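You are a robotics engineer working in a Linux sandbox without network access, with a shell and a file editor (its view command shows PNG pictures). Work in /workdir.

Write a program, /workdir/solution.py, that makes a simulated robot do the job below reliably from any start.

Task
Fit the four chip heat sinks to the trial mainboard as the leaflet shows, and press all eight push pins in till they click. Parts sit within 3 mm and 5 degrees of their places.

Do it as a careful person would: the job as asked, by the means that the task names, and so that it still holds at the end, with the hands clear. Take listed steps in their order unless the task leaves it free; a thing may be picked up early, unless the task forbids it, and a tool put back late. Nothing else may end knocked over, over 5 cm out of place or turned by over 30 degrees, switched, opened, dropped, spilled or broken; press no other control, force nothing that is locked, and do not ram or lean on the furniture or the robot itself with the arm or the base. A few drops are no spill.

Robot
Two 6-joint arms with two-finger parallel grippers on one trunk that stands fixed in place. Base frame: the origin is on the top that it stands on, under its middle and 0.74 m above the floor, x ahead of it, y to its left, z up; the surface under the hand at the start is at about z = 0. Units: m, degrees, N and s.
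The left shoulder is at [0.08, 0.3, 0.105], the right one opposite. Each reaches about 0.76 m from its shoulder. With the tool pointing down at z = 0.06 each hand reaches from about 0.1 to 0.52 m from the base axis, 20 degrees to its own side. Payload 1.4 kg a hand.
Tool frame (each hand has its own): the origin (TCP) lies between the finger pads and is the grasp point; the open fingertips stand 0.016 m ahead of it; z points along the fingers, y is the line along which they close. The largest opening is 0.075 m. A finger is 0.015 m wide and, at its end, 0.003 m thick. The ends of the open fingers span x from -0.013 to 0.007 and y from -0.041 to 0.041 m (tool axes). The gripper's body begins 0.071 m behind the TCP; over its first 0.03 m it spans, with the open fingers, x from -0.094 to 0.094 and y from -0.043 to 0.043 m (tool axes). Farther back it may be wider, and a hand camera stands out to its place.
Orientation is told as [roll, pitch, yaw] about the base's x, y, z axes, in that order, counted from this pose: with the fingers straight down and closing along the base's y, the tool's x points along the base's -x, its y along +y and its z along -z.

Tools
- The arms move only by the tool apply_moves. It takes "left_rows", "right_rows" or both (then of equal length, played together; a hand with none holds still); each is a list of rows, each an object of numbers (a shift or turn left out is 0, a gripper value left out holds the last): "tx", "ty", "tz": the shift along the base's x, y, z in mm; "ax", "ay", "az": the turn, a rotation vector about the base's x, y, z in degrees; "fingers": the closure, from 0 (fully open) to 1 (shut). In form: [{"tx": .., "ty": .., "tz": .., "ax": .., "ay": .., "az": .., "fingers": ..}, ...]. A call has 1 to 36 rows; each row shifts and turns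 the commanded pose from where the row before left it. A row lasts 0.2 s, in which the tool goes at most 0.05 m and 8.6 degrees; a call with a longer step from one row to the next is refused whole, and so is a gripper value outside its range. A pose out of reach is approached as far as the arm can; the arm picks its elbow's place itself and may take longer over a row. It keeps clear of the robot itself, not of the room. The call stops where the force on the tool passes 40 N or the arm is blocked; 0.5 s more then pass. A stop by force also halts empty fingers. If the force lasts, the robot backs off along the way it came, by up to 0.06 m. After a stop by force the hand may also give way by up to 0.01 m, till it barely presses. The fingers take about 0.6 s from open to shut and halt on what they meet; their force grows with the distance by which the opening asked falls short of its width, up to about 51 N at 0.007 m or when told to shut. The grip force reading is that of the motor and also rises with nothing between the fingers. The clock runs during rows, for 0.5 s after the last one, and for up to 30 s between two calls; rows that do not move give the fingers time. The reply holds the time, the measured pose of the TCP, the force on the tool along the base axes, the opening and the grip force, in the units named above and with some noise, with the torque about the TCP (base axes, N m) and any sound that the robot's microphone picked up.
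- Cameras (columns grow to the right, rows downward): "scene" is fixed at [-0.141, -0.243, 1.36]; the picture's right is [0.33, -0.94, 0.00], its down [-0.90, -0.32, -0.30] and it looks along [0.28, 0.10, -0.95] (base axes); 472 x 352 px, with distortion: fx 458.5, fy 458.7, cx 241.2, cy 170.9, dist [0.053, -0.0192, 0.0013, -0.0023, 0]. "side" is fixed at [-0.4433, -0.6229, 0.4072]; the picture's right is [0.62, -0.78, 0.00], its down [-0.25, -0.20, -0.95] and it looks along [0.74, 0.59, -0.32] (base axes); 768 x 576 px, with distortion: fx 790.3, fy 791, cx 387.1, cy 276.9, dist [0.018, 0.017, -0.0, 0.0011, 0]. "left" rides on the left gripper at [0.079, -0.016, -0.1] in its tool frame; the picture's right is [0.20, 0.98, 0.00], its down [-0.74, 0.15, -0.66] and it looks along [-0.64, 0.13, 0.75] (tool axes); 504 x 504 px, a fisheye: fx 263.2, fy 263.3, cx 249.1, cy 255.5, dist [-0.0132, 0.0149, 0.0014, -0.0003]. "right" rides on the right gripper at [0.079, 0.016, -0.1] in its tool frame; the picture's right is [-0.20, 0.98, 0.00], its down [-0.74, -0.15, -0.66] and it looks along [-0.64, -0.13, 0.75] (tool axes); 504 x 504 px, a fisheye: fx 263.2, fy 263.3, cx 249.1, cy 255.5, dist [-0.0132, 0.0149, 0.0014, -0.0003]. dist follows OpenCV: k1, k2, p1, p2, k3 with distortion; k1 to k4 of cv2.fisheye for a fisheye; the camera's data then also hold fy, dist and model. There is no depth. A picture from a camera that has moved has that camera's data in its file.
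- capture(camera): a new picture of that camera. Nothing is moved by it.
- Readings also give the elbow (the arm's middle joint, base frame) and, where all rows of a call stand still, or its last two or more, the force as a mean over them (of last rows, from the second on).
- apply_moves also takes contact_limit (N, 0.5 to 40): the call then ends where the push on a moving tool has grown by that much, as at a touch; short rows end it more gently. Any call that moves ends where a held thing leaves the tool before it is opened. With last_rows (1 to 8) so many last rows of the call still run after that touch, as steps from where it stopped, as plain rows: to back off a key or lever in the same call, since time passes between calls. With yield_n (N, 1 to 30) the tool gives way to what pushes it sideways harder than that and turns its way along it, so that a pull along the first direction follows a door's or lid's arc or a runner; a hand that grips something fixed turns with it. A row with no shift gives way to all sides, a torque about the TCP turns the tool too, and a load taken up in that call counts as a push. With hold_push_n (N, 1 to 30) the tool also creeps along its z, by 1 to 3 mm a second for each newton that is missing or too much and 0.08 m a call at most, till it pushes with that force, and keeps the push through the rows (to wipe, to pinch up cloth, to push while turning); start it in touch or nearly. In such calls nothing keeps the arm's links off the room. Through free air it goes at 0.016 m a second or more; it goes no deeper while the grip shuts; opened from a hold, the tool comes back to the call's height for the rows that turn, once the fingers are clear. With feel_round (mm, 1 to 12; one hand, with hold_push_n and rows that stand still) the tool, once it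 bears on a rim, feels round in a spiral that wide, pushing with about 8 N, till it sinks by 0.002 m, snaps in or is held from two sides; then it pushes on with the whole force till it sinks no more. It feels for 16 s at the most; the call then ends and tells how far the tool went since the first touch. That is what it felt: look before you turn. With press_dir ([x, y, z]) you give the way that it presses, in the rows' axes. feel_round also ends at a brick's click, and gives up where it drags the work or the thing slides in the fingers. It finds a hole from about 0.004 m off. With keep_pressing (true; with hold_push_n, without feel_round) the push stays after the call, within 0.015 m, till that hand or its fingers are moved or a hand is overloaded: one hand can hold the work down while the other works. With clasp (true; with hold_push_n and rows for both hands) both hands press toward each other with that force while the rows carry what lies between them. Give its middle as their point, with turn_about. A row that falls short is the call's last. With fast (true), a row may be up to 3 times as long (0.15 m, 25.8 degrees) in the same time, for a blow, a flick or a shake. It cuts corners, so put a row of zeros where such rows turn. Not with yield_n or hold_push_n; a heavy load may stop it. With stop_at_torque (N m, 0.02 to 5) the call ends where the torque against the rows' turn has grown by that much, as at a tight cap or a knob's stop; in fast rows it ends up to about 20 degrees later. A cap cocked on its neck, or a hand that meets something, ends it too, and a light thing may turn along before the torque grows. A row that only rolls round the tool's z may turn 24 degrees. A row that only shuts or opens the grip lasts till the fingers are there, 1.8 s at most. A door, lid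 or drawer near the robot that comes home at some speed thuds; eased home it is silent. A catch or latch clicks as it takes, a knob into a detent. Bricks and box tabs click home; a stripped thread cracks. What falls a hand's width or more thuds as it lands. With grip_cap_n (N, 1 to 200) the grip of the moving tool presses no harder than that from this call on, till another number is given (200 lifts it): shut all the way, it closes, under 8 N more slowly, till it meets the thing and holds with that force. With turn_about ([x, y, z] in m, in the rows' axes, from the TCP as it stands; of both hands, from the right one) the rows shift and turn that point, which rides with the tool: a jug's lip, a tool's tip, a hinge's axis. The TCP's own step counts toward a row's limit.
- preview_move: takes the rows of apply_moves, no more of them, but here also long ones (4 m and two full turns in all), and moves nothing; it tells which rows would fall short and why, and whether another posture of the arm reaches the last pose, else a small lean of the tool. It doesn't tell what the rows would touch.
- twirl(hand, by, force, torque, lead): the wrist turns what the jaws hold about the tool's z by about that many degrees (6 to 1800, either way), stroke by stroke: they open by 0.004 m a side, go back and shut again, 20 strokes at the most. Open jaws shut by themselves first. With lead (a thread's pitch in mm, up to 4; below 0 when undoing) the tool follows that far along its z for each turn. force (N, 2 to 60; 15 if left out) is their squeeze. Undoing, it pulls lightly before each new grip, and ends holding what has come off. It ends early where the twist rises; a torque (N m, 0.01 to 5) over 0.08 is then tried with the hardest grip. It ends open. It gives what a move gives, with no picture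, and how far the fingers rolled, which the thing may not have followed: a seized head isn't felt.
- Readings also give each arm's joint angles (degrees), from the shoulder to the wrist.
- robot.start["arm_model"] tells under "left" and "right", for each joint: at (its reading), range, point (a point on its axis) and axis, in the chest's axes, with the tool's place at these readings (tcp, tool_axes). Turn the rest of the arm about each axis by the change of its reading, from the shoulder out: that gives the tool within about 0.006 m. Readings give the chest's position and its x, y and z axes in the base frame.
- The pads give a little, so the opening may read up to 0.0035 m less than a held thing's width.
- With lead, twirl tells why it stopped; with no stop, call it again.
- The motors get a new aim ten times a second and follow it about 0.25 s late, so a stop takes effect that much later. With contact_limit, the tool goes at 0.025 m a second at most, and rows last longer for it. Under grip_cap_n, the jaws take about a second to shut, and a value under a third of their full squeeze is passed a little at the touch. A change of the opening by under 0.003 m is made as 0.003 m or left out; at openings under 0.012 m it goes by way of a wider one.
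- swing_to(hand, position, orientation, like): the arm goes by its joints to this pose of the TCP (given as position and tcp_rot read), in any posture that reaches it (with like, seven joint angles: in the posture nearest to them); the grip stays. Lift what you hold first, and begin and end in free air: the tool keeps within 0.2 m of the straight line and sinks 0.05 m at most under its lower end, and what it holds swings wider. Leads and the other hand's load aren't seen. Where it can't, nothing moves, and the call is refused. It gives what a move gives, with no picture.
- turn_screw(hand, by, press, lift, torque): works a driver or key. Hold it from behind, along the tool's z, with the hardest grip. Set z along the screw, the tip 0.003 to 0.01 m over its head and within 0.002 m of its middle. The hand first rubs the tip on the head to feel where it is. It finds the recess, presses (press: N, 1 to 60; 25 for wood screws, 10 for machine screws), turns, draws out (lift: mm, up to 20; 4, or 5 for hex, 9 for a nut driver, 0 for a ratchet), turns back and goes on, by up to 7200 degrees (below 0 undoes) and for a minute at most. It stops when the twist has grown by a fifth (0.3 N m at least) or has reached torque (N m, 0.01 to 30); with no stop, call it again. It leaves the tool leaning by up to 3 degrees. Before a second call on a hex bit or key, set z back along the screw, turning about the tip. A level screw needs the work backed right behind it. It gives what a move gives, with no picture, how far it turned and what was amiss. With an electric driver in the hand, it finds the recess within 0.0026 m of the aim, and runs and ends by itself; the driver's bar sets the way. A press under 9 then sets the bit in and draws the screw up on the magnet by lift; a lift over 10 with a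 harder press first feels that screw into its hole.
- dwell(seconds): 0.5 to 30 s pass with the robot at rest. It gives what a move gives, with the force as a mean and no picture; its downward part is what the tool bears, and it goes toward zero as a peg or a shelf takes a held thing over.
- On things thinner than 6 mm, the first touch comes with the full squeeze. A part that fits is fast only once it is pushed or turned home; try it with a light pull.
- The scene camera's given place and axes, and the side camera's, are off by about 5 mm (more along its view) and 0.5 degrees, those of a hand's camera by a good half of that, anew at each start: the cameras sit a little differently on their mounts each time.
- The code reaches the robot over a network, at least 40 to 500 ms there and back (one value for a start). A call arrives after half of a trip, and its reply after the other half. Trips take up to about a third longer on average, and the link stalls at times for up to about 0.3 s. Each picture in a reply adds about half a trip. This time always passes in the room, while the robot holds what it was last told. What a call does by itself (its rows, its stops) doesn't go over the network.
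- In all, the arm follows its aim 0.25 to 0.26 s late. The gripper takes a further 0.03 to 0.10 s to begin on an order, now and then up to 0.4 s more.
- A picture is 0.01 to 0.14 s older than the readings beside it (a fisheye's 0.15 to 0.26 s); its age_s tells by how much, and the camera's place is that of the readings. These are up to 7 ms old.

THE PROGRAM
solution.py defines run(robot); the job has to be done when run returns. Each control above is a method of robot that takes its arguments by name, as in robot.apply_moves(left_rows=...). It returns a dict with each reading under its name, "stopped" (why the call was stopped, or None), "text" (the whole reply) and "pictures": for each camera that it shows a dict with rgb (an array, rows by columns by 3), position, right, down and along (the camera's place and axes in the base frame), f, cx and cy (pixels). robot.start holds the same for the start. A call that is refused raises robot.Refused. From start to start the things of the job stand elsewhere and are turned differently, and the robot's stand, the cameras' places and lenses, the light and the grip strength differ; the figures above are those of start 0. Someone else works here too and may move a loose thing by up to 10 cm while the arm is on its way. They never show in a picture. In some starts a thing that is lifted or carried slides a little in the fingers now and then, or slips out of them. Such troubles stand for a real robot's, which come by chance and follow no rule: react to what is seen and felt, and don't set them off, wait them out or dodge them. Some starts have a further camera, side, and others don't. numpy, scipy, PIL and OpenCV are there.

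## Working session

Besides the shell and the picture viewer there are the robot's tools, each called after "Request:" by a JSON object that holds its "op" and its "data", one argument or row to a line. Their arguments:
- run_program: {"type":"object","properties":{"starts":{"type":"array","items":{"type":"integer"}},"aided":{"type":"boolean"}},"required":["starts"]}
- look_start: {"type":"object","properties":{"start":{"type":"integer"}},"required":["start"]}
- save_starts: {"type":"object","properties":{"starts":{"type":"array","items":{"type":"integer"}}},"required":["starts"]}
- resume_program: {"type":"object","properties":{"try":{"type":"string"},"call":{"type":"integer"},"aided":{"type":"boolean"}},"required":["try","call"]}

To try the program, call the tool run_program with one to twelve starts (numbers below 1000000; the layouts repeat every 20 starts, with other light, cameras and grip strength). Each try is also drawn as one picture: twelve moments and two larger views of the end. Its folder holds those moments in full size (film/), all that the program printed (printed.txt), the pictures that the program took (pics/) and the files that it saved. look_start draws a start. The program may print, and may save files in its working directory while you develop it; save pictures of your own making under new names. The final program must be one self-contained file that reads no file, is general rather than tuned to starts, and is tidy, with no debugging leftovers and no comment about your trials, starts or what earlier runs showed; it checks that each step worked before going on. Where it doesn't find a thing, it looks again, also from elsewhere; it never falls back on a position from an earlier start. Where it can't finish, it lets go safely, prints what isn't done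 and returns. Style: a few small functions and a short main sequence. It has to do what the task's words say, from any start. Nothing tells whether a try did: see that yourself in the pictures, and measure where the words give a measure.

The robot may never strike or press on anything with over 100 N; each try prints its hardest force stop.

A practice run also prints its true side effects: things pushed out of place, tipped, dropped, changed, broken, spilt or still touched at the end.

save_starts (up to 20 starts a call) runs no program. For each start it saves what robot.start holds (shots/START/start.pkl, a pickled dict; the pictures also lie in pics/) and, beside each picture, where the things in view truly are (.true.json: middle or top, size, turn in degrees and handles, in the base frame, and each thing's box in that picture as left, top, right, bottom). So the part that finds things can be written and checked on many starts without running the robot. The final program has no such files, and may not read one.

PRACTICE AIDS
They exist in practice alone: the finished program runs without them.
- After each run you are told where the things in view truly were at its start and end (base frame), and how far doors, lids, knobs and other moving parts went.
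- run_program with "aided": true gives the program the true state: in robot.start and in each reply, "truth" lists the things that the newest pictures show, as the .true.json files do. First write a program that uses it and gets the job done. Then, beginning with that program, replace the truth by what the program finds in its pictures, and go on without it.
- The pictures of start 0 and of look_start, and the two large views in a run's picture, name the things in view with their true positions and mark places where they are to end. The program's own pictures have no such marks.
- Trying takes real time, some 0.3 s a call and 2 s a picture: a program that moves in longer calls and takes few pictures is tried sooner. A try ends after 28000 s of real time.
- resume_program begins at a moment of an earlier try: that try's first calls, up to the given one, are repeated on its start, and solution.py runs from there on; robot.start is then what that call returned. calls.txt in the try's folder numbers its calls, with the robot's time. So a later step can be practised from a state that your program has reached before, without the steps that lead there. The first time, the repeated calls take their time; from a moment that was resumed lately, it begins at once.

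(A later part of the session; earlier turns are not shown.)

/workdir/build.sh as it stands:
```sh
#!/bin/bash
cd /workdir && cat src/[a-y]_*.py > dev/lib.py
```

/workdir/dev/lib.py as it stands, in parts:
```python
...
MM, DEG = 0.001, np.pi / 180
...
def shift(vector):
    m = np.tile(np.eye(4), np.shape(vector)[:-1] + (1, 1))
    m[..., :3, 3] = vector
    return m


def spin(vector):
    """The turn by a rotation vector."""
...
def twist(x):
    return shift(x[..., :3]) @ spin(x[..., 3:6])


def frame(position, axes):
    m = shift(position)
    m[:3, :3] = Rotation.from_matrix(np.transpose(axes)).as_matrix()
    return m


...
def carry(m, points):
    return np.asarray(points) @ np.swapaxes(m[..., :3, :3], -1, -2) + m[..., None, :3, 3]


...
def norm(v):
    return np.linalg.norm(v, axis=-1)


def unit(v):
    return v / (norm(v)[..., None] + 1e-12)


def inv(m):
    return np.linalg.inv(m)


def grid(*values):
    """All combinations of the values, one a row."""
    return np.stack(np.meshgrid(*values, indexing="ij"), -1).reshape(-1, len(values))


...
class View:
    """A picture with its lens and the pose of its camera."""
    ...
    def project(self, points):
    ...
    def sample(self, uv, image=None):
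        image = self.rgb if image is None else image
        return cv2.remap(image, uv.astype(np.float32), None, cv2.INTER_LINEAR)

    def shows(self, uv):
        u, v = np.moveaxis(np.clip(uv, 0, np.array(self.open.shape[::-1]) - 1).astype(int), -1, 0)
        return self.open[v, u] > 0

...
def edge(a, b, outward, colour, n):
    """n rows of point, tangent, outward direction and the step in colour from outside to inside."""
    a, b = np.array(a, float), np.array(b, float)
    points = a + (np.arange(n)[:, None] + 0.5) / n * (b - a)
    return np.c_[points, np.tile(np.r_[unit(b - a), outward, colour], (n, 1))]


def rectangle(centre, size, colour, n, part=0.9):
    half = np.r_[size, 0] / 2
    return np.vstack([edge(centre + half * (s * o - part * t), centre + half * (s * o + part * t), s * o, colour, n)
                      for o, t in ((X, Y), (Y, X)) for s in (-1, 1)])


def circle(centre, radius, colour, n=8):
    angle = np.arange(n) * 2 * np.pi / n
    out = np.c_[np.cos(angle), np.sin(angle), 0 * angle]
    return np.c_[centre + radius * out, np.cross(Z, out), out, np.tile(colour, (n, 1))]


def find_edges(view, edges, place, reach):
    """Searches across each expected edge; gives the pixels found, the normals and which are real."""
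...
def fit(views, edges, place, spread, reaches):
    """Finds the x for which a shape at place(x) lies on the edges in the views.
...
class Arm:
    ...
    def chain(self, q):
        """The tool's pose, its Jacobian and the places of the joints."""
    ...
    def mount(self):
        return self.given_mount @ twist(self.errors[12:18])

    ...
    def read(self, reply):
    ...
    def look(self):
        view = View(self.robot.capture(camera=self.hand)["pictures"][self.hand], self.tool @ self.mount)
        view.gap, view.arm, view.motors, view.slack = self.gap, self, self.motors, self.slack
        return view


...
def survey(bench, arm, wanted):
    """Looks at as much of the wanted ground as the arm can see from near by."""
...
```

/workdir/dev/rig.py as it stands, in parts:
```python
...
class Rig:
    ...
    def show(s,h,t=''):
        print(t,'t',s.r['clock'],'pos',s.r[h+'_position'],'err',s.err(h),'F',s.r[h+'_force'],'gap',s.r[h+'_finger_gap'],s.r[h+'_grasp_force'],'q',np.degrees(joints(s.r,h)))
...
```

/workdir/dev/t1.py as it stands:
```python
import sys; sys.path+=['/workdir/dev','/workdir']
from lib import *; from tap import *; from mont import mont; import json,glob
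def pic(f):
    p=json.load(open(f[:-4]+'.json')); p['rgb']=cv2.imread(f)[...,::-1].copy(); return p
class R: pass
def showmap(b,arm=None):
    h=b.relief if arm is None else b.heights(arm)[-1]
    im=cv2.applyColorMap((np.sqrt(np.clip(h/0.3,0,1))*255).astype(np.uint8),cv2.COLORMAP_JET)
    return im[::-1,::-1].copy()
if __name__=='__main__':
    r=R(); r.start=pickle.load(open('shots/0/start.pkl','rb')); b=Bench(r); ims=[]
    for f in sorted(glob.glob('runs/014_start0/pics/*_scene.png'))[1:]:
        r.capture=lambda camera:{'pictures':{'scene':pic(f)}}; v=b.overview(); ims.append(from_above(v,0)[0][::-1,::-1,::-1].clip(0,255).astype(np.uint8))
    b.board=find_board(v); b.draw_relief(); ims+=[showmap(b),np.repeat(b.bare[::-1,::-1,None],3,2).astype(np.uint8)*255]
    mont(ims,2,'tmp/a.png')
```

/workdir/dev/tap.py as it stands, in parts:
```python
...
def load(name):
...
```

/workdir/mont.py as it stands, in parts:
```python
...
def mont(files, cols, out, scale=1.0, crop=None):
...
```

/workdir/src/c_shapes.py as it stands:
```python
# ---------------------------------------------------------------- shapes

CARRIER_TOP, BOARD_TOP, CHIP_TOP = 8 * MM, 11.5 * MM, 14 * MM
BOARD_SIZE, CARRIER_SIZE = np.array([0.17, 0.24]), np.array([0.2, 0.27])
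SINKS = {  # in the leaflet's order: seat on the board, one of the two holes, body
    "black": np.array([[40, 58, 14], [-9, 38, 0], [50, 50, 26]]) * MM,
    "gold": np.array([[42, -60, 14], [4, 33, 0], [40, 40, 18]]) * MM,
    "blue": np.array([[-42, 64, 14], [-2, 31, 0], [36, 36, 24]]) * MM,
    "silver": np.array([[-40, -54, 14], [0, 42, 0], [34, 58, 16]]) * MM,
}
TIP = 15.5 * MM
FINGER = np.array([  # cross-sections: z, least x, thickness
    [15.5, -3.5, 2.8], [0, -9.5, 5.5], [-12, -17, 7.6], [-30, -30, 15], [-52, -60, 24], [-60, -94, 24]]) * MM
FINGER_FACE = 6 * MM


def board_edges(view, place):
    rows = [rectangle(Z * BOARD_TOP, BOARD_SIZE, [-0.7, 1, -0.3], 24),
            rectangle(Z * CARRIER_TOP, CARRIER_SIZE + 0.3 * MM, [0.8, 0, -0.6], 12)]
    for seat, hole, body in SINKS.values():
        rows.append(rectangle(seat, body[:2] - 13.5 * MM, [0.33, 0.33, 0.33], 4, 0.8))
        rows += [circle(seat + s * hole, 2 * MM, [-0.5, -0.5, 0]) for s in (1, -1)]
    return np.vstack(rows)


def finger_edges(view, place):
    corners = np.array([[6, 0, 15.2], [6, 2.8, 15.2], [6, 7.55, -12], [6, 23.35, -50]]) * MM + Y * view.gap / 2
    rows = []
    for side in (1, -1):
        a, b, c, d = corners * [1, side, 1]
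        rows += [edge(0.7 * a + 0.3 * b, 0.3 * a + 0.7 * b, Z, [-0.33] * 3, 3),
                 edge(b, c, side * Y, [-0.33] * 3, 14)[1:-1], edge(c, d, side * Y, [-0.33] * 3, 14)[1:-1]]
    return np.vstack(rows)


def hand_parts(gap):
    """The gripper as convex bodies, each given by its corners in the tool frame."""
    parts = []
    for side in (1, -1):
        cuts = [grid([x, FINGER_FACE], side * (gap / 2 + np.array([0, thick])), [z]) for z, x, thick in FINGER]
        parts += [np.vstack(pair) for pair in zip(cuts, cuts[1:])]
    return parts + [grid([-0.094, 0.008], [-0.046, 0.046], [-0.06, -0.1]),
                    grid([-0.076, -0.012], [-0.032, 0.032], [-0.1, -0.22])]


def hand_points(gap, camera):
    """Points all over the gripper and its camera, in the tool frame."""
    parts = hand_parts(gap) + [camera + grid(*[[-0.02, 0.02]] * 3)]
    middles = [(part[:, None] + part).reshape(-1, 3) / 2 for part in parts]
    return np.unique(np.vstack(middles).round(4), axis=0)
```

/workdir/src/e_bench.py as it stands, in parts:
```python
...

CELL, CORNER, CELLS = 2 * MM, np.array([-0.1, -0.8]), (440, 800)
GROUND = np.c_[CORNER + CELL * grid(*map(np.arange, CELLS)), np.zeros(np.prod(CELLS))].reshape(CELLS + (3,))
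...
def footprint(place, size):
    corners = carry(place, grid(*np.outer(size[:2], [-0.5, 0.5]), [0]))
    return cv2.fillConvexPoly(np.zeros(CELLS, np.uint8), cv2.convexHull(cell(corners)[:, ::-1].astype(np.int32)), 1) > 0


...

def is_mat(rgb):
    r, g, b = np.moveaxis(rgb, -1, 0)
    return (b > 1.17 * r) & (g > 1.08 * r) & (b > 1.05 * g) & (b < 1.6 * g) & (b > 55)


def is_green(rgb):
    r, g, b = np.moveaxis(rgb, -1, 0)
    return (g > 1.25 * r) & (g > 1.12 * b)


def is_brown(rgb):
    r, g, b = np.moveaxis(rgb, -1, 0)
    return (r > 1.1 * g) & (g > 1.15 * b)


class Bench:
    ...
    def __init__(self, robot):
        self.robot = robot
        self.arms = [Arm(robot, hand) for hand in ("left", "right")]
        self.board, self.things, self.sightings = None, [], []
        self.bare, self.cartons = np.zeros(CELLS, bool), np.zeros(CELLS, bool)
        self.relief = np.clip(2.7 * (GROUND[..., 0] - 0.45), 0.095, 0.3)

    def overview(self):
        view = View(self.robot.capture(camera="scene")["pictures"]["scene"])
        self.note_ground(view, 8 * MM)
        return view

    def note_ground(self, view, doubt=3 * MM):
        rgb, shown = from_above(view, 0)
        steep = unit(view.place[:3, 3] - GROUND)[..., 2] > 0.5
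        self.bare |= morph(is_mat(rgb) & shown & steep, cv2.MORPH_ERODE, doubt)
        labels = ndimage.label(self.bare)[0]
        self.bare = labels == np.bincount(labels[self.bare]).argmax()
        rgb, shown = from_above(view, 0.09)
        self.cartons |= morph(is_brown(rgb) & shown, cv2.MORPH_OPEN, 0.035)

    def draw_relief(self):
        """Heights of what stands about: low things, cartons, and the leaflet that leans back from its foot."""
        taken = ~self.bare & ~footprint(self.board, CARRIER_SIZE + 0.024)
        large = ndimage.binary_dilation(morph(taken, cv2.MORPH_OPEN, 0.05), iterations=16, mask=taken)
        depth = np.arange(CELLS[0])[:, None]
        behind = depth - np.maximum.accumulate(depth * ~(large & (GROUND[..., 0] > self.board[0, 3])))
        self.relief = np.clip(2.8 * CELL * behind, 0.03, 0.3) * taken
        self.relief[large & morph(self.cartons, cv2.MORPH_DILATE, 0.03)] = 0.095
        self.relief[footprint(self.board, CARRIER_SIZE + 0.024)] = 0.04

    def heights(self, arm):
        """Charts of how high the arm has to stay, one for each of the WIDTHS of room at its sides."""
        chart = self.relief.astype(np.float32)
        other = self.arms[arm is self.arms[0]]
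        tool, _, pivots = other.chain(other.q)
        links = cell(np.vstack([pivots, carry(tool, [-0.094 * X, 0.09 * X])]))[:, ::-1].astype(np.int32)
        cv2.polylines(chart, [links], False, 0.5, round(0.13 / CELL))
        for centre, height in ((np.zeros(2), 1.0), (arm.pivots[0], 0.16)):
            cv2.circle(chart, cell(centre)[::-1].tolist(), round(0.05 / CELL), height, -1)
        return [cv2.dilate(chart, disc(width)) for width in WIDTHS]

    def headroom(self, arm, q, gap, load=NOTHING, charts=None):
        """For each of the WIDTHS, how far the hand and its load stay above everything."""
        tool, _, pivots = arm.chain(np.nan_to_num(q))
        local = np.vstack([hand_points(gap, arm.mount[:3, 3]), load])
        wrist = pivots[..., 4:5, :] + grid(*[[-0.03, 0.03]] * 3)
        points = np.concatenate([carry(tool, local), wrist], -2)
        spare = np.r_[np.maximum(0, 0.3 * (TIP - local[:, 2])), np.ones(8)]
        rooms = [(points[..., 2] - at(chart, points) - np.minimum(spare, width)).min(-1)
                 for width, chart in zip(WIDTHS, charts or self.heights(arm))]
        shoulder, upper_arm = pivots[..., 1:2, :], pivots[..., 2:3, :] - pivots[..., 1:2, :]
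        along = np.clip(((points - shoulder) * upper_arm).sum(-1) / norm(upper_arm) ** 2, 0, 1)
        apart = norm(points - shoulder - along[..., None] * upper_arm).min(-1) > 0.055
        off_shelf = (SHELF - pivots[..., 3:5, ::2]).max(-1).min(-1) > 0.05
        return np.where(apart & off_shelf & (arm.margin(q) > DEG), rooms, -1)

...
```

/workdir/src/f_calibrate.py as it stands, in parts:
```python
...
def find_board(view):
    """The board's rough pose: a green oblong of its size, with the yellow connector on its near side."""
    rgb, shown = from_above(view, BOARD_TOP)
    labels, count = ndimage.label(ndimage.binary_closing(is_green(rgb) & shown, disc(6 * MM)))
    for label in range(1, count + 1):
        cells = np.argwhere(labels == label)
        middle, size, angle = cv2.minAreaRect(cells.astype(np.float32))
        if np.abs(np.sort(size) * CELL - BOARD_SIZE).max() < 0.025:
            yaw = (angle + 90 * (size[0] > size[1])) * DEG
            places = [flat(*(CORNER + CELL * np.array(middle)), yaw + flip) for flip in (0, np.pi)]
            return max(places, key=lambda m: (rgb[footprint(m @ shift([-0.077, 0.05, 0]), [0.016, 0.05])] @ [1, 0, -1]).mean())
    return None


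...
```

View /workdir/tmp/a.png

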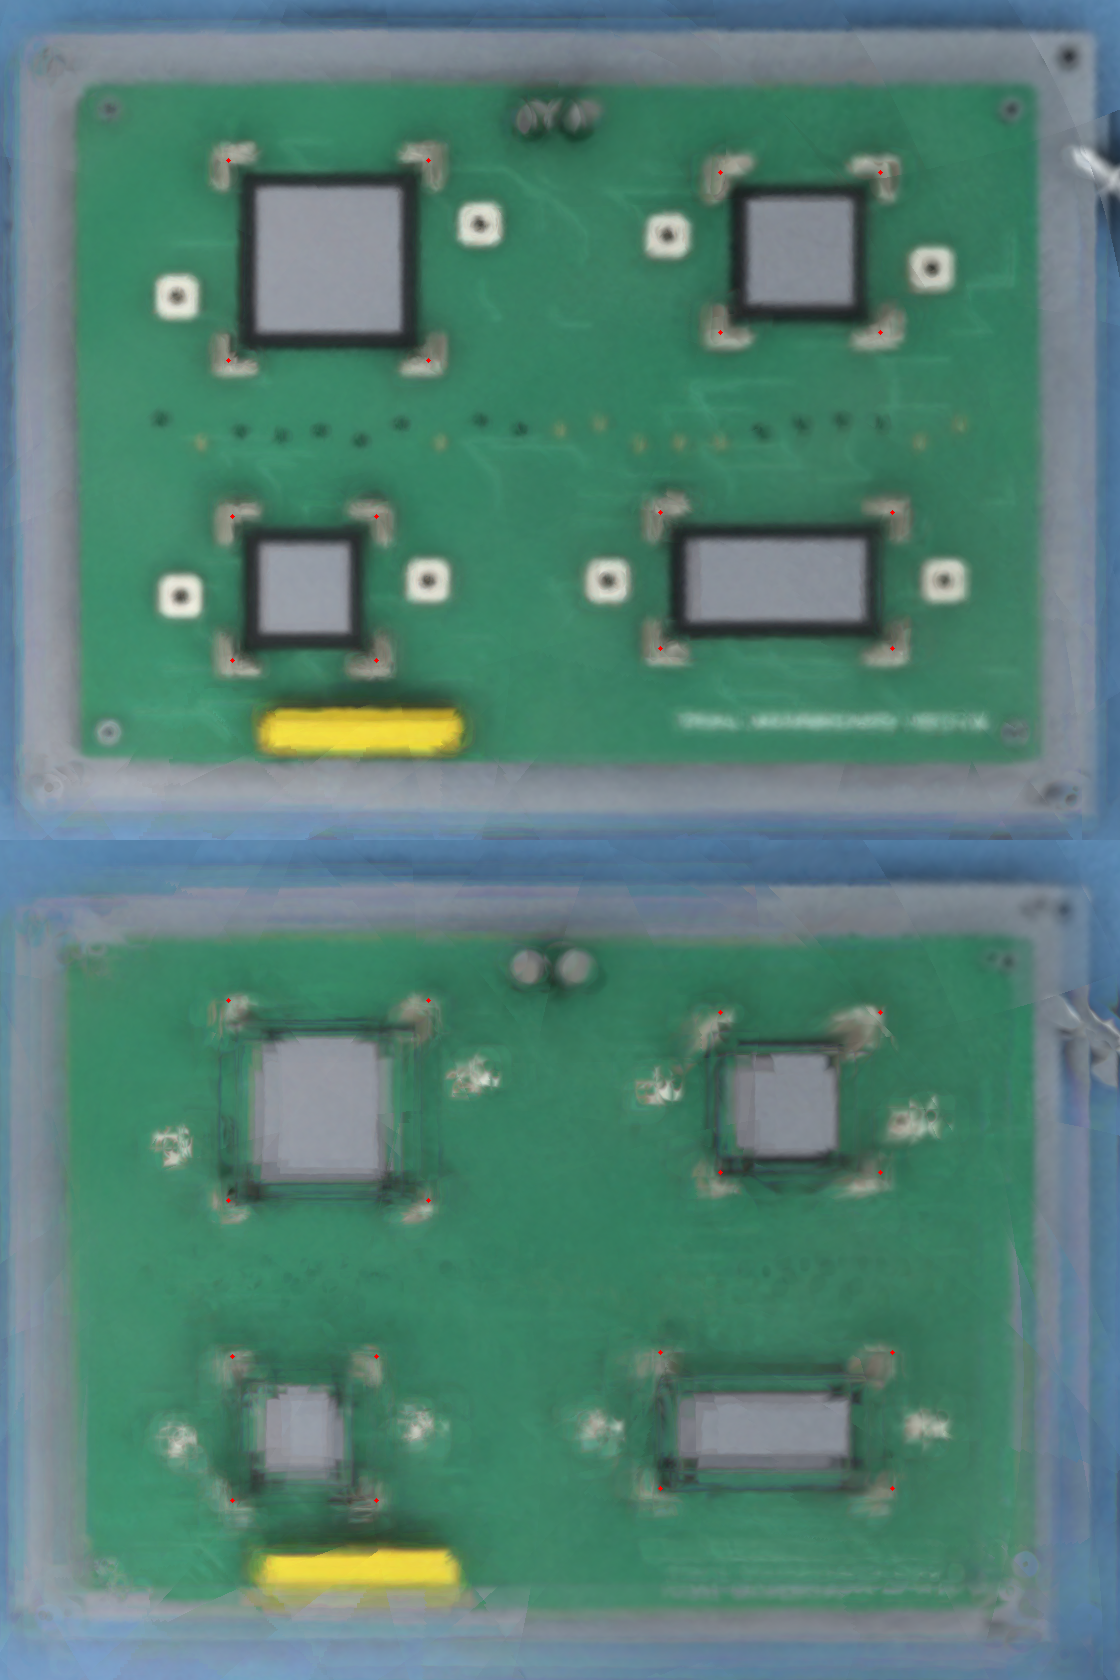

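```bash
cd /workdir && cat > tmp/s.py <<'E'
import sys; sys.path+=['/workdir/dev','/workdir']
from t1 import *
ims=[]
for s in (8,12,6):
    d=load(f'runs/017_start{s}/survey.pkl'); b=d['bench']; views=d['cal']+d['sv']
    allp={tuple(x['centre']):x for n,t in d['truth'] for x in t if 'sink' in x['name']}
    for c,x in sorted(allp.items(),key=lambda k:k[0][2]):
        c=np.array(c); vs=[v for v in views if v.shows(v.project(c+grid([-.04,.04],[-.04,.04],[0]))).all()]; vs.sort(key=lambda v:norm(v.place[:3,3]-c))
        if s==8: print(x)
        for v in vs[:1]:
            u=v.project(c[None])[0].astype(int); im=cv2.getRectSubPix(v.lens['rgb'],(116,116),tuple(map(float,u)))[...,::-1]
            ims.append(cv2.resize(im,None,fx=3,fy=3,interpolation=cv2.INTER_CUBIC))
mont(ims,4,'tmp/a.png')
E
python tmp/s.py 2>&1 | grep -v -i warn
```

```text
{'name': 'chip heat sink', 'centre': [0.343, 0.242, 0.008], 'size': [0.096, 0.034, 0.016], 'yaw': -135.0, 'tilt': 0, 'foot_top_z': [0.0, 0.016]}
{'name': 'chip heat sink', 'centre': [0.481, 0.31, 0.009], 'size': [0.078, 0.04, 0.018], 'yaw': -52.0, 'tilt': 0, 'foot_top_z': [0.0, 0.018]}
{'name': 'chip heat sink', 'centre': [0.397, 0.141, 0.012], 'size': [0.074, 0.036, 0.024], 'yaw': -156.0, 'tilt': 0, 'foot_top_z': [0.0, 0.024]}
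{'name': 'chip heat sink', 'centre': [0.165, 0.216, 0.013], 'size': [0.088, 0.05, 0.026], 'yaw': 109.0, 'tilt': 0, 'foot_top_z': [0.0, 0.026]}
```

View /workdir/tmp/a.png

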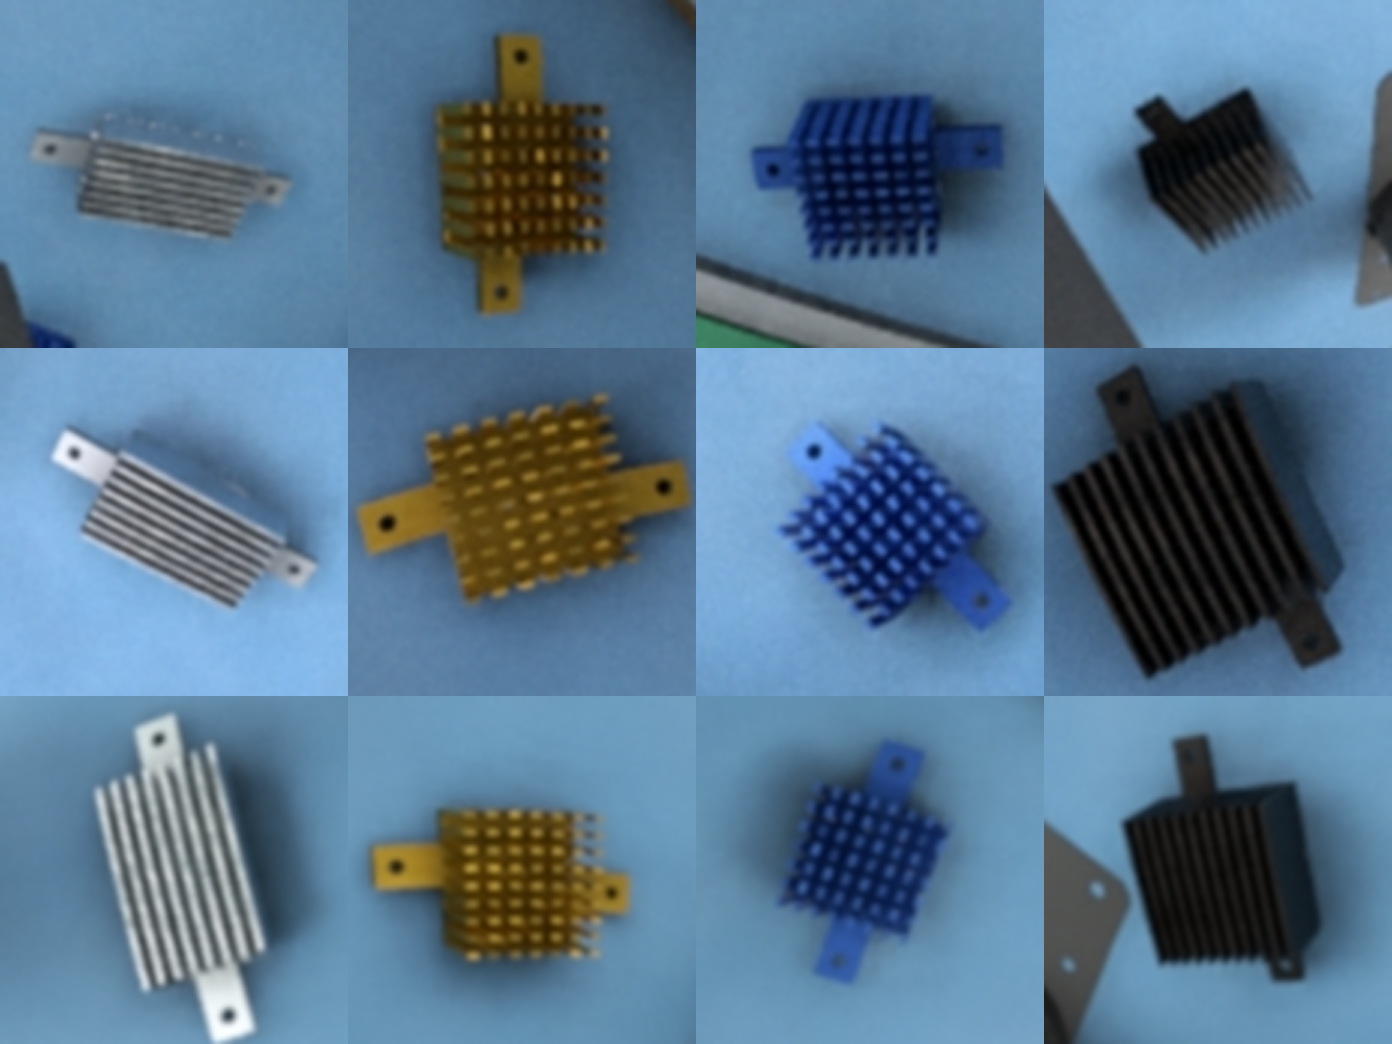

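```bash
cd /workdir && python - <<'E'
s=open('src/c_shapes.py').read()
head=s[:s.index("TIP = 15.5")]
hand=s[s.index("TIP = 15.5"):s.index("def board_edges")]
board_edges=s[s.index("def board_edges"):s.index("def finger_edges")]
finger_edges=s[s.index("def finger_edges"):s.index("def hand_parts")]
new='''# ---------------------------------------------------------------- shapes

CARRIER_TOP, BOARD_TOP, CHIP_TOP = 8 * MM, 11.5 * MM, 14 * MM
BOARD_SIZE, CARRIER_SIZE = np.array([0.17, 0.24]), np.array([0.2, 0.27])
SINKS = {  # in the leaflet's order: seat on the board, one of the two holes, body
    "black": np.array([[40, 58, 14], [-9, 38, 0], [50, 50, 26]]) * MM,
    "gold": np.array([[42, -60, 14], [4, 33, 0], [40, 40, 18]]) * MM,
    "blue": np.array([[-42, 64, 14], [-2, 31, 0], [36, 36, 24]]) * MM,
    "silver": np.array([[-40, -54, 14], [0, 42, 0], [34, 58, 16]]) * MM,
}
EAR = np.array([12, 19, 2.5]) * MM
TINTS = {"pin": [1, 0, 0], "black": [0, -0.5, -0.5], "gold": [0.7, 0, -0.7], "blue": [-0.6, -0.6, 0.4], "silver": [1, 0, -0.6]}
HEAD, POINT = 4.5 * MM, 27.5 * MM  # a pin's ends, from the middle of its head
TIP = 15.5 * MM
FINGER = np.array([  # cross-sections: z, least x, thickness
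    [15.5, -3.5, 2.8], [8, -6.5, 4.1], [0, -9.5, 5.5], [-12, -17, 7.6], [-30, -30, 15], [-52, -60, 24], [-60, -94, 24]]) * MM
FINGER_FACE = 6 * MM


def box(foot, size):
    return foot + grid([-0.5, 0.5], [-0.5, 0.5], [0, 1]) * size


def all_over(parts):
    """The corners of convex bodies and the points halfway between them."""
    return np.unique(np.vstack([(part[:, None] + part).reshape(-1, 3) / 2 for part in parts]).round(4), axis=0)


def board_parts():
    parts = [box(0, [*CARRIER_SIZE, CARRIER_TOP]), box(0, [*BOARD_SIZE, BOARD_TOP]),
             box([-0.0774, 0.05, 0], [0.01, 0.051, 0.02]), box([0.078, 0, 0], [0.01, 0.021, 0.022])]
    for seat, hole, body in SINKS.values():
        foot = seat * [1, 1, 0]
        parts += [box(foot, [*body[:2] - 6 * MM, CHIP_TOP])] + [box(foot + s * hole, [0.01, 0.01, CHIP_TOP]) for s in (1, -1)]
        for way in grid([-1, 1], [-1, 1], [0]):
            for wall in (np.array([4, 11, 22]) * MM, np.array([11, 4, 22]) * MM):
                parts.append(box(foot + way * (body / 2 + 4.5 * MM - wall / 2), wall))
    return parts


'''+board_edges+finger_edges+'''def hand_parts(gap):
    """The gripper as convex bodies, each given by its corners in the tool frame."""
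    parts = []
    for side in (1, -1):
        cuts = [grid([x, FINGER_FACE], side * (gap / 2 + np.array([0, thick])), [z]) for z, x, thick in FINGER]
        parts += [np.vstack(pair) for pair in zip(cuts, cuts[1:])]
    return parts + [grid([-0.094, 0.008], [-0.046, 0.046], [-0.06, -0.1]),
                    grid([-0.076, -0.012], [-0.032, 0.032], [-0.1, -0.22])]


def eye_of(view, place):
    return inv(place)[:3] @ view.place[:, 3]


class Sink:
    """A heat sink. Its frame lies in the middle of its underside, with y along the ears."""

    def __init__(self, kind, place=None):
        self.kind, self.place = kind, place
        self.seat, hole, self.body = SINKS[kind]
        self.holes = [hole, -hole]
        self.blocks = [(0 * Z, self.body)] + [(s * (hole - 3.5 * MM * Y), EAR) for s in (1, -1)]
        self.parts = [box(*block) for block in self.blocks]

    def edges(self, view, place):
        eye, rows = eye_of(view, place), []
        for foot, size in self.blocks:
            outline = rectangle(foot, size[:2], TINTS[self.kind], 6, 0.8)
            outline[:, 2] = size[2] * (((eye - outline[:, :3]) * outline[:, 6:9]).sum(1) < 0)
            rows.append(outline[(size is self.body) | (np.abs(outline[:, 1]) > self.body[1] / 2 + MM)])
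        rows = np.vstack(rows + [circle(hole + EAR * Z, 2 * MM, [-0.4] * 3) for hole in self.holes])
        rays = rows[:, None, :3] + unit(eye - rows[:, :3])[:, None] * np.arange(2, 40, 2)[:, None] * MM
        return rows[~(np.abs(rays - self.body * Z / 2) < self.body / 2).all(-1).any(-1)]

    def marks(self):
        """Pairs of points, one on the part and one beside it, in groups that all have to show."""
        rims = [rectangle(foot + size * Z, size[:2], Z, 3, 0.8) for foot, size in self.blocks]
        ears = np.vstack(rims[1:])
        return [(rim[:, :3] - width * rim[:, 6:9], rim[:, :3] + width * rim[:, 6:9])
                for rim, width in ((rims[0], 5 * MM), (ears[np.abs(ears[:, 1]) > self.body[1] / 2 + MM], 3 * MM))]

    def guesses(self, spot):
        tried = grid(*[np.arange(-12, 13, 3) * MM] * 2, [0], [0], [0], np.arange(0, 180, 10) * DEG)
        return shift(spot) @ twist(tried)


class Pin:
    """A push pin. Its frame lies in the middle of its head, with z toward its point."""
    kind = "pin"
    parts = [box(z * MM * Z, np.array(size) * MM) for z, size in ((-4.5, [9, 9, 9]), (4.5, [7, 7, 12]), (16.5, [3, 3, 11]))]

    def __init__(self, place=None):
        self.place = place

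    def edges(self, view, place):
        eye = eye_of(view, place)
        side, white = unit(np.cross(Z, eye)), TINTS["pin"]
        rows = [edge(MM * (a * Z + s * ra * side), MM * (b * Z + s * rb * side), s * side, white, n)
                for s in (1, -1) for a, ra, b, rb, n in ((-4, 5, 4, 5, 5), (18, 1.6, 24.5, 1.6, 5), (24.5, 1.6, 27, 0.7, 1))]
        rim = circle(-HEAD * Z, 5 * MM, white, 16)
        rim = rim[rim[:, 6:9] @ unit(eye * [1, 1, 0]) * np.sign(eye[2]) > 0.4]
        rim[:, 6:9] -= Z
        return np.vstack(rows + [rim, edge(0.027 * Z - 0.3 * MM * side, 0.027 * Z + 0.3 * MM * side, Z, white, 2)])

    def marks(self):
        head = np.array([[1, 0, 0.5], [1, 0, -0.5], [-1, 0, 0.5], [-1, 0, -0.5], [0, 0, -1.1], [0, 0, 1.1]]) * MM
        shaft = grid([-1, 1], [0], [18, 21, 24]) * MM
        return [(2.5 * head, 7.5 * head), (shaft * [0, 0, 1], shaft * [4.5, 0, 1])]

    def guesses(self, spot):
        tried = grid(*[[-2.5 * MM, 0, 2.5 * MM]] * 2, [2 * MM, 5 * MM, 9 * MM], [0], [0], np.arange(0, 360, 7.5) * DEG)
        return (shift(spot) @ twist(tried)[:, None] @ spin(np.radians([[80], [97], [115]]) * X)).reshape(-1, 4, 4)


'''
open('src/c_shapes.py','w').write(new)

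s=open('src/e_bench.py').read()
a=s.index("CELL, CORNER"); b=s.index("def is_mat")
s=s[:a]+'''CELL, CORNER, CELLS = MM, np.array([-0.1, -0.8]), (880, 1600)
GROUND = np.c_[CORNER + CELL * grid(*map(np.arange, CELLS)), np.zeros(np.prod(CELLS))].reshape(CELLS + (3,))
WIDTHS = np.array([1, 2, 4, 10]) * MM
SHELF = np.array([0.5, 0.41])  # x and z of its lower front edge, at their least
NOTHING = np.zeros((0, 3))
RANDOM = np.random.default_rng(0)
PARKED = np.array([-75, 0, 88, 75, 90, 0]) * DEG


def cell(points):
    return np.clip(np.rint((points[..., :2] - CORNER) / CELL).astype(int), 0, np.array(CELLS) - 1)


def at(chart, points):
    return chart[tuple(np.moveaxis(cell(points), -1, 0))]


def disc(radius):
    return cv2.getStructuringElement(cv2.MORPH_ELLIPSE, (2 * round(radius / CELL) + 1,) * 2)


def depth_in(mask):
    return cv2.distanceTransform(mask.astype(np.uint8), cv2.DIST_L2, 5) * CELL


def grown(mask, radius):
    return depth_in(~mask) <= radius


def opened(mask, radius):
    return grown(depth_in(mask) > radius, radius)


def blurred(chart, sigma):
    return cv2.GaussianBlur(chart.astype(np.float32), (0, 0), sigma / CELL)


def paint(bodies):
    """The chart of the heights of convex bodies."""
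    chart = np.zeros(CELLS, np.float32)
    for body in sorted(bodies, key=lambda body: body[:, 2].max()):
        cv2.fillConvexPoly(chart, cv2.convexHull(cell(body)[:, ::-1].astype(np.int32)), float(body[:, 2].max()))
    return chart


def from_above(view, height):
    """The colour of every cell at some height, and whether the view shows it."""
    coarse = np.s_[2::5, 2::5]
    uv = view.project(GROUND[coarse] + np.broadcast_to(height, CELLS)[coarse][..., None] * Z)
    uv = cv2.resize(uv.astype(np.float32), CELLS[::-1])
    return view.sample(uv) + 1, view.sample(uv, view.open) > 0


'''+s[b:]
a=s.index("        self.board, self.things"); b=s.index("    def headroom")
s=s[:a]+'''        self.board, self.things, self.sightings = None, [], []
        self.bare, self.cartons = np.zeros(CELLS, bool), np.zeros(CELLS, bool)
        self.relief = np.clip(2.7 * (GROUND[..., 0] - 0.45), 0.095, 0.3)

    def overview(self):
        view = View(self.robot.capture(camera="scene")["pictures"]["scene"])
        self.note_ground(view, 8 * MM)
        return view

    def note_ground(self, view, doubt=2 * MM):
        rgb, shown = from_above(view, 0)
        steep = norm(GROUND - view.place[:3, 3]) < 2 * view.place[2, 3]
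        self.bare |= depth_in(is_mat(rgb) & shown & steep) > doubt
        labels = ndimage.label(self.bare)[0]
        self.bare = labels == np.bincount(labels[self.bare]).argmax()
        rgb, shown = from_above(view, 0.09)
        self.cartons |= opened(is_brown(rgb) & shown, 0.035)

    def draw_relief(self):
        """Heights of what stands about: low things, cartons, and the leaflet that leans back from its foot."""
        board = paint(carry(self.board, board_parts()))
        taken = ~self.bare & ~grown(board > 0, 0.012)
        large = ndimage.binary_dilation(opened(taken, 0.05), iterations=32, mask=taken)
        depth = np.arange(CELLS[0])[:, None]
        behind = depth - np.maximum.accumulate(depth * ~(large & (GROUND[..., 0] > self.board[0, 3])))
        self.relief = np.clip(2.8 * CELL * behind, 0.03, 0.3) * taken + board
        self.relief[large & grown(self.cartons, 0.03)] = 0.095

    def heights(self, arm, but=None):
        """Charts of how high the arm has to stay, one for each of the WIDTHS of room at its sides."""
        chart = paint(part for thing in self.things if thing is not but for part in carry(thing.place, thing.parts))
        chart = np.maximum(chart, self.relief, dtype=np.float32)
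        other = self.arms[arm is self.arms[0]]
        tool, _, pivots = other.chain(other.q)
        links = cell(np.vstack([pivots, carry(tool, [-0.094 * X, 0.09 * X])]))[:, ::-1].astype(np.int32)
        cv2.polylines(chart, [links], False, 0.5, round(0.13 / CELL))
        for centre, height in ((np.zeros(2), 1.0), (arm.pivots[0], 0.16)):
            cv2.circle(chart, cell(centre)[::-1].tolist(), round(0.05 / CELL), height, -1)
        return [cv2.dilate(chart, disc(width)) for width in WIDTHS]

'''+s[b:]
s=s.replace("local = np.vstack([hand_points(gap, arm.mount[:3, 3]), load])","local = np.vstack([all_over(hand_parts(gap) + [arm.mount[:3, 3] + grid(*[[-0.02, 0.02]] * 3)]), load])")
open('src/e_bench.py','w').write(s)
s=open('src/f_calibrate.py').read()
s=s.replace("ndimage.binary_closing(is_green(rgb) & shown, disc(6 * MM))","~opened(~(is_green(rgb) & shown), 6 * MM)")
s=s.replace('''            return max(places, key=lambda m: (rgb[footprint(m @ shift([-0.077, 0.05, 0]), [0.016, 0.05])] @ [1, 0, -1]).mean())''','''            connector = grid(np.arange(-85, -69), np.arange(25, 75), [0]) * MM
            return max(places, key=lambda m: (at(rgb, carry(m, connector)) @ [1, 0, -1]).mean())''')
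open('src/f_calibrate.py','w').write(s)
open('src/g_find.py','w').write('''# ---------------------------------------------------------------- finding the parts

def likeness(kind, rgb, shown):
    """How much each cell looks like the middle of a sink of that kind, or like a pin's head."""
    r, g, b = np.moveaxis(rgb, -1, 0)
    if kind == "pin":
        white = np.log(np.minimum(r, b) + 20)
        return (blurred(white, 2.5 * MM) - blurred(white, 7 * MM)) * (depth_in(shown) > 8 * MM)
    light = np.median(b[::9, ::9][shown[::9, ::9]])
    grey = (b < 1.25 * r) & (g < 1.2 * r) & (r < 1.3 * b)
    mask = {"black": np.maximum(r, b) < 0.4 * light, "gold": r > 1.6 * b, "blue": b > 1.65 * g, "silver": grey & (b > 0.3 * light)}[kind]
    mask = cv2.resize((mask & shown).astype(np.float32), None, fx=0.25, fy=0.25, interpolation=cv2.INTER_AREA)
    return cv2.resize(blurred(mask, 3 * MM) - blurred(mask, 9 * MM), CELLS[::-1])


def spots(bench, views, kinds):
    """For each kind, the places on the table or board that are worth a closer look."""
    floor = blurred(np.minimum(paint(carry(bench.board, board_parts())), BOARD_TOP), 3 * MM)
    sums, weights = dict.fromkeys(kinds, 0), 1e-9
    for view in views:
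        rgb, shown = from_above(view, floor + 6 * MM)
        weight = shown * np.maximum(0, 0.42 - norm(GROUND - view.place[:3, 3])).astype(np.float32) ** 3
        sums = {kind: sums[kind] + weight * likeness(kind, rgb, shown) for kind in kinds}
        weights = weights + weight
    found = {}
    for kind in kinds:
        chart = (sums[kind] / weights * (bench.relief < 0.094)).astype(np.float32)
        peaks = (chart > 0.06) & (chart == cv2.dilate(chart, np.ones((15, 15))))
        found[kind] = (GROUND[peaks] + floor[peaks][:, None] * Z)[np.argsort(-chart[peaks])]
    return found


def nearest(views, point, count=4):
    views = [view for view in views if view.shows(view.project(point + grid(*[[-0.012, 0.012]] * 2, [0]))).all()]
    return sorted(views, key=lambda view: norm(view.place[:3, 3] - point))[:count]


def contrast(thing, views, places):
    """How well the part's marks stand out in the views, for each of the places."""
    scores = []
    for group in thing.marks():
        steps = []
        for view in views:
            on, off = (view.project(carry(places, points)) for points in group)
            a, b = view.sample(on), view.sample(off)
            steps.append(np.tanh(3 * (a - b) @ TINTS[thing.kind] / ((a + b).mean(-1) / 2 + 20)) * (view.shows(on) & view.shows(off)))
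        scores.append(np.maximum(np.mean(steps, (0, 2)), 0))
    return np.sqrt(scores[0] * scores[1])


def refine(thing, views, spread, reaches=(6, 4, 3, 2, 2)):
    """Fits the part to the views, starting from its place; gives the share of its edges that were found."""
    start = thing.place
    turned = shift(-start[:3, 3]) @ start
    place = lambda x: shift(start[:3, 3]) @ twist(x) @ turned
    x, share, _ = fit(views, thing.edges, place, spread, reaches)
    thing.place = place(x)
    return share


def examine(kind, views, spot):
    """The best fit of a part of that kind near the spot, and its merit."""
    thing = Pin() if kind == "pin" else Sink(kind)
    views = nearest(views, spot)
    if not views:
        return 0, thing
    places = thing.guesses(spot)
    scores = contrast(thing, views, places)
    thing.place = places[scores.argmax()]
    if scores.max() < 0.15:
        return 0, thing
    tilt = 10 * DEG if kind == "pin" else 0.3 * DEG
    thing.share = refine(thing, views, [4 * MM, 4 * MM, 2 * MM, tilt, tilt, 10 * DEG])
    thing.contrast = contrast(thing, views, thing.place[None])[0]
    return thing.share * thing.contrast, thing


''')
E
./build.sh; cat > dev/t7.py <<'E'
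import sys; sys.path+=['/workdir/dev','/workdir']
from t1 import *
def truth_things(d):
    return list({(x['name'],tuple(x['centre'])):x for n,t in d['truth'] for x in t if 'sink' in x['name'] or x['name']=='push pin'}.values())
def kind_of(x): return 'pin' if x['name']=='push pin' else {88:'black',78:'gold',74:'blue',96:'silver'}[round(x['size'][0]*1000)]
def middle(t): return carry(t.place,[11.5*MM*Z if t.kind=='pin' else t.body*Z/2])[0]
def rebuild(d):
    b=d['bench']; b.bare,b.cartons=np.zeros(CELLS,bool),np.zeros(CELLS,bool)
    for v in d['scenes'][1:]: b.note_ground(v,8*MM)
    for v in d['cal']+d['sv']: b.note_ground(v)
    b.draw_relief()
if __name__=='__main__':
  for f in sys.argv[1:]:
    d=load(f); b=d['bench']; views=d['cal']+d['sv']; T=truth_things(d); t0=time.time(); rebuild(d); t1=time.time()
    sp=spots(b,views,TINTS); t2=time.time()
    for kind in TINTS:
        res=sorted([(*examine(kind,views,s),k) for k,s in enumerate(sp[kind][:90 if kind=='pin' else 6])],key=lambda r:-r[0])
        out=[]
        for m,t,k in res[:11 if kind=='pin' else 2]:
            if m==0: continue
            e=min((middle(t)-x['centre'] for x in T if kind_of(x)==kind),key=norm)*1000
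            out.append(f"#{k} {t.share:.2f}/{t.contrast:.2f}"+(str(e.round(0).astype(int)) if norm(e)<15 else ' X'))
        print(kind,len(sp[kind]),' | '.join(out))
    print(f,round(t1-t0),round(t2-t1),round(time.time()-t2))
E
python dev/t7.py runs/017_start{0,6,8,10,12}/survey.pkl
```

```text
pin 389 #26 0.88/0.91[-4  0  0] | #13 0.78/0.86[-3 -2  3] | #0 0.73/0.91[-3 -2  2] | #15 0.71/0.87[-3 -2  2] | #14 0.72/0.85[-5 -1  3] | #2 0.60/0.83[-4 -2  1] | #10 0.61/0.75[-6 -3  4] | #12 0.53/0.74[-5 -1  4] | #1 0.40/0.95 X | #7 0.40/0.93 X | #6 0.41/0.89 X
black 22 #0 0.65/0.66[-2 -1  1] | #1 0.21/0.36 X
gold 27 #0 0.68/0.78[-3 -1  3] | #5 0.15/0.31 X
blue 1 #0 0.72/0.60[-1 -1  0]
silver 106 #2 0.56/0.64[-5  0  2] | #3 0.22/0.20 X
runs/017_start0/survey.pkl 11 19 16
pin 388 #8 0.87/0.95[ 2 -1  1] | #5 0.79/0.92[ 3 -1  2] | #15 0.81/0.86[ 1 -1  2] | #11 0.73/0.92[ 2 -1  1] | #16 0.77/0.87[ 1 -2  3] | #10 0.82/0.80[ 3 -3  2] | #3 0.77/0.82[ 2 -2  2] | #9 0.50/0.84 X | #63 0.58/0.71[4 0 2] | #2 0.53/0.75 X | #0 0.42/0.91 X
black 40 #0 0.63/0.43[2 0 0] | #4 0.22/0.24 X
gold 16 #0 0.85/0.76[3 0 1] | #1 0.14/0.29 X
blue 1 #0 0.70/0.55[ 4 -1 -1]
silver 101 #1 0.61/0.62[ 2 -1  2] | #4 0.18/0.36 X
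runs/017_start6/survey.pkl 10 19 14
pin 304 #3 0.96/0.95[-1 -2  1] | #0 0.90/0.95[-1 -3  1] | #6 0.94/0.89[ 0 -3  1] | #11 0.86/0.95[-1 -2  3] | #16 0.94/0.86[ 0 -3  2] | #12 0.80/0.93[ 0 -3  1] | #14 0.71/0.85[ 0 -4  1] | #1 0.78/0.76[ 0 -4  2] | #8 0.49/0.84 X | #15 0.42/0.88 X | #71 0.56/0.64 X
black 27 #0 0.46/0.69[-1 -2  1] | #1 0.18/0.43 X
gold 23 #0 0.66/0.58[ 0 -1  1] | #2 0.17/0.28 X
blue 1 #0 0.67/0.61[ 0 -2  0]
silver 90 #1 0.61/0.62[-1 -1  2] | #4 0.19/0.20 X
runs/017_start8/survey.pkl 10 16 13
pin 348 #10 0.88/0.95[-7 -3  1] | #13 0.87/0.91[-7 -3  1] | #17 0.91/0.87[-6 -1  2] | #3 0.86/0.87[-9  0  3] | #8 0.75/0.96[-8  0  4] | #1 0.78/0.83[-6 -3  2] | #2 0.75/0.55[-6 -2  2] | #9 0.43/0.89 X | #63 0.55/0.62 X | #15 0.47/0.73 X | #4 0.39/0.87 X
black 37 #0 0.66/0.75[-8  0  1] | #5 0.25/0.24 X
gold 16 #0 0.75/0.83[-9  0  1] | #3 0.17/0.34 X
blue 1 #0 0.78/0.44[-9 -3  1]
silver 92 #5 0.69/0.51[-8 -2  2] | #0 0.22/0.22 X
runs/017_start10/survey.pkl 8 12 9
pin 373 #1 0.87/0.87[ 8  4 -1] | #0 0.84/0.89[8 4 0] | #17 0.91/0.79[9 0 2] | #15 0.73/0.91[7 2 1] | #11 0.84/0.79[4 3 4] | #2 0.76/0.80[8 2 2] | #19 0.74/0.83[6 2 1] | #10 0.68/0.89[5 1 2] | #13 0.46/0.92 X | #5 0.47/0.85 X | #7 0.48/0.80 X
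black 43 #0 0.62/0.92[3 3 2] | #4 0.17/0.36 X
gold 11 #0 0.74/0.68[2 6 0] | #2 0.11/0.36 X
blue 1 #0 0.57/0.45[5 2 2]
silver 80 #1 0.63/0.55[2 1 2] | #2 0.22/0.23 X
runs/017_start12/survey.pkl 8 13 12
```

```bash
cd /workdir && cat > tmp/s.py <<'E'
import sys; sys.path+=['/workdir/dev','/workdir']
from t7 import *
ims=[]; R=[]; S={}; info=[]
for s in (0,6,8,10,12):
    d=load(f'runs/017_start{s}/survey.pkl'); b=d['bench']; views=d['cal']+d['sv']; T=truth_things(d)
    off={0:[-3,-2,0],6:[2,-1,0],8:[0,-3,0],10:[-7,-2,0],12:[6,3,0]}[s]
    for x in T:
        k=kind_of(x); c=np.array(x['centre'])+np.array(off)*MM
        if k=='pin':
            if c[2]>0.0045 and c[2]<0.0145: continue
            u=np.array([np.cos(x['yaw']*DEG),np.sin(x['yaw']*DEG),0])
            m,t=max((examine(k,views,(c+sg*0.0115*u)-4*MM*Z) for sg in (1,-1)),key=lambda r:r[0])
        else: m,t=examine(k,views,c*[1,1,0])
        if m<0.2: continue
        p0=t.place
        if k=='pin': info.append([(p0[2,3]-c[2])*1000,np.arcsin(-p0[2,2])/DEG,norm(c[:2]-b.board[:2,3])*1000])
        for v in nearest(views,c,2):
            if norm(v.place[:3,3]-c)>0.24: continue
            t.place=p0; sh=refine(t,[v],[3*MM,3*MM,1*MM]+([3*DEG]*3 if k=='pin' else [.3*DEG,.3*DEG,3*DEG]))
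            rows=t.edges(v,t.place); uv,n,real=find_edges(v,rows,t.place,2.5); r=((uv-v.project(carry(t.place,rows[:,:3])))*n).sum(1); r[~real]=np.nan
            if k=='pin':
                R.append(np.r_[r[:22],np.nanmean(r[22:-2]),r[-2:]])
                eye=eye_of(v,t.place); side=unit(np.cross(Z,eye))
                if abs(unit(eye)[2])<0.3:
                    g=grid(np.arange(-10,10,0.1)*MM,np.arange(-10,33,0.1)*MM); g=carry(t.place,g[:,:1]*side+g[:,1:]*Z).reshape(200,430,3)
                    ims.append(v.sample(v.project(g),v.lens['rgb']))
            else:
                for row,e in zip(rows,r):
                    cls='hole' if row[9]==-0.4 and row[10]==-0.4 and row[11]==-0.4 else ('ear' if abs(row[1])>t.body[1]/2+MM else 'body')+('x' if abs(row[6])>.5 else 'y')+('top' if row[2]>0 else 'bot')
                    S.setdefault((k,cls),[]).append(e)
print(np.nanmedian(R,0)); print(np.isfinite(R).mean(0)); info=np.array(info); print(np.median(info,0),info.std(0)); print(info[info[:,2]<180].mean(0),info[info[:,2]>250].mean(0))
for k in SINKS: print(k,' '.join(f'{c}:{np.nanmedian(v):.2f}({np.isfinite(v).mean():.1f})' for (kk,c),v in sorted(S.items()) if kk==k))
im=cv2.resize(np.mean(ims,0).astype(np.uint8)[...,::-1],None,fx=2,fy=2)
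for z in (-4.5,4.5,16.5,24.5,27.5): cv2.line(im,(int((z+10)*20),0),(int((z+10)*20),400),(0,0,255),1)
for r in (-5,-1.6,1.6,5): cv2.line(im,(0,int((r+10)*20)),(860,int((r+10)*20)),(0,255,0),1)
cv2.imwrite('tmp/a.png',im); print(len(ims))
E
python tmp/s.py 2>&1 | grep -v -i "warn\|return\|R.app"
```

```text
[-0.08 -0.03 -0.    0.04 -0.07  0.04  0.04  0.03  0.08  0.06  0.14 -0.12 -0.    0.   -0.01 -0.09  0.02  0.01  0.03  0.1   0.09  0.1  -0.08 -0.2  -0.16]
[1. 1. 1. 1. 1. 1. 1. 1. 1. 1. 1. 1. 1. 1. 1. 1. 1. 1. 1. 1. 1. 1. 1. 1. 1.]
[  3.2    6.35 235.17] [ 1.64  4.85 83.63]
[  3.41   7.67 154.55] [  2.99   4.83 349.29]
black bodyxbot:-0.05(1.0) bodyxtop:-0.49(1.0) bodyybot:-0.20(0.8) bodyytop:-0.54(1.0) earxbot:-0.15(0.9) earxtop:-0.03(0.8) earybot:0.19(0.8) earytop:0.03(0.9) hole:-0.20(0.7)
gold bodyxbot:-0.03(1.0) bodyxtop:-0.09(1.0) bodyybot:-0.06(0.7) bodyytop:-0.23(0.7) earxbot:-0.05(0.9) earxtop:0.00(1.0) earybot:-0.08(1.0) earytop:0.05(0.9) hole:-0.36(0.9)
blue bodyxbot:-0.20(1.0) bodyxtop:-0.83(1.0) bodyybot:-0.45(0.8) bodyytop:-0.75(0.9) earxbot:0.32(1.0) earxtop:0.14(1.0) earybot:0.04(1.0) earytop:0.13(1.0) hole:-0.15(1.0)
silver bodyxbot:-1.66(0.6) bodyxtop:0.02(1.0) bodyybot:0.03(0.5) bodyytop:-0.18(0.6) earxbot:-0.21(0.9) earxtop:-0.01(0.9) earybot:-0.30(1.0) earytop:0.09(0.8) hole:-0.32(0.9)
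11
```

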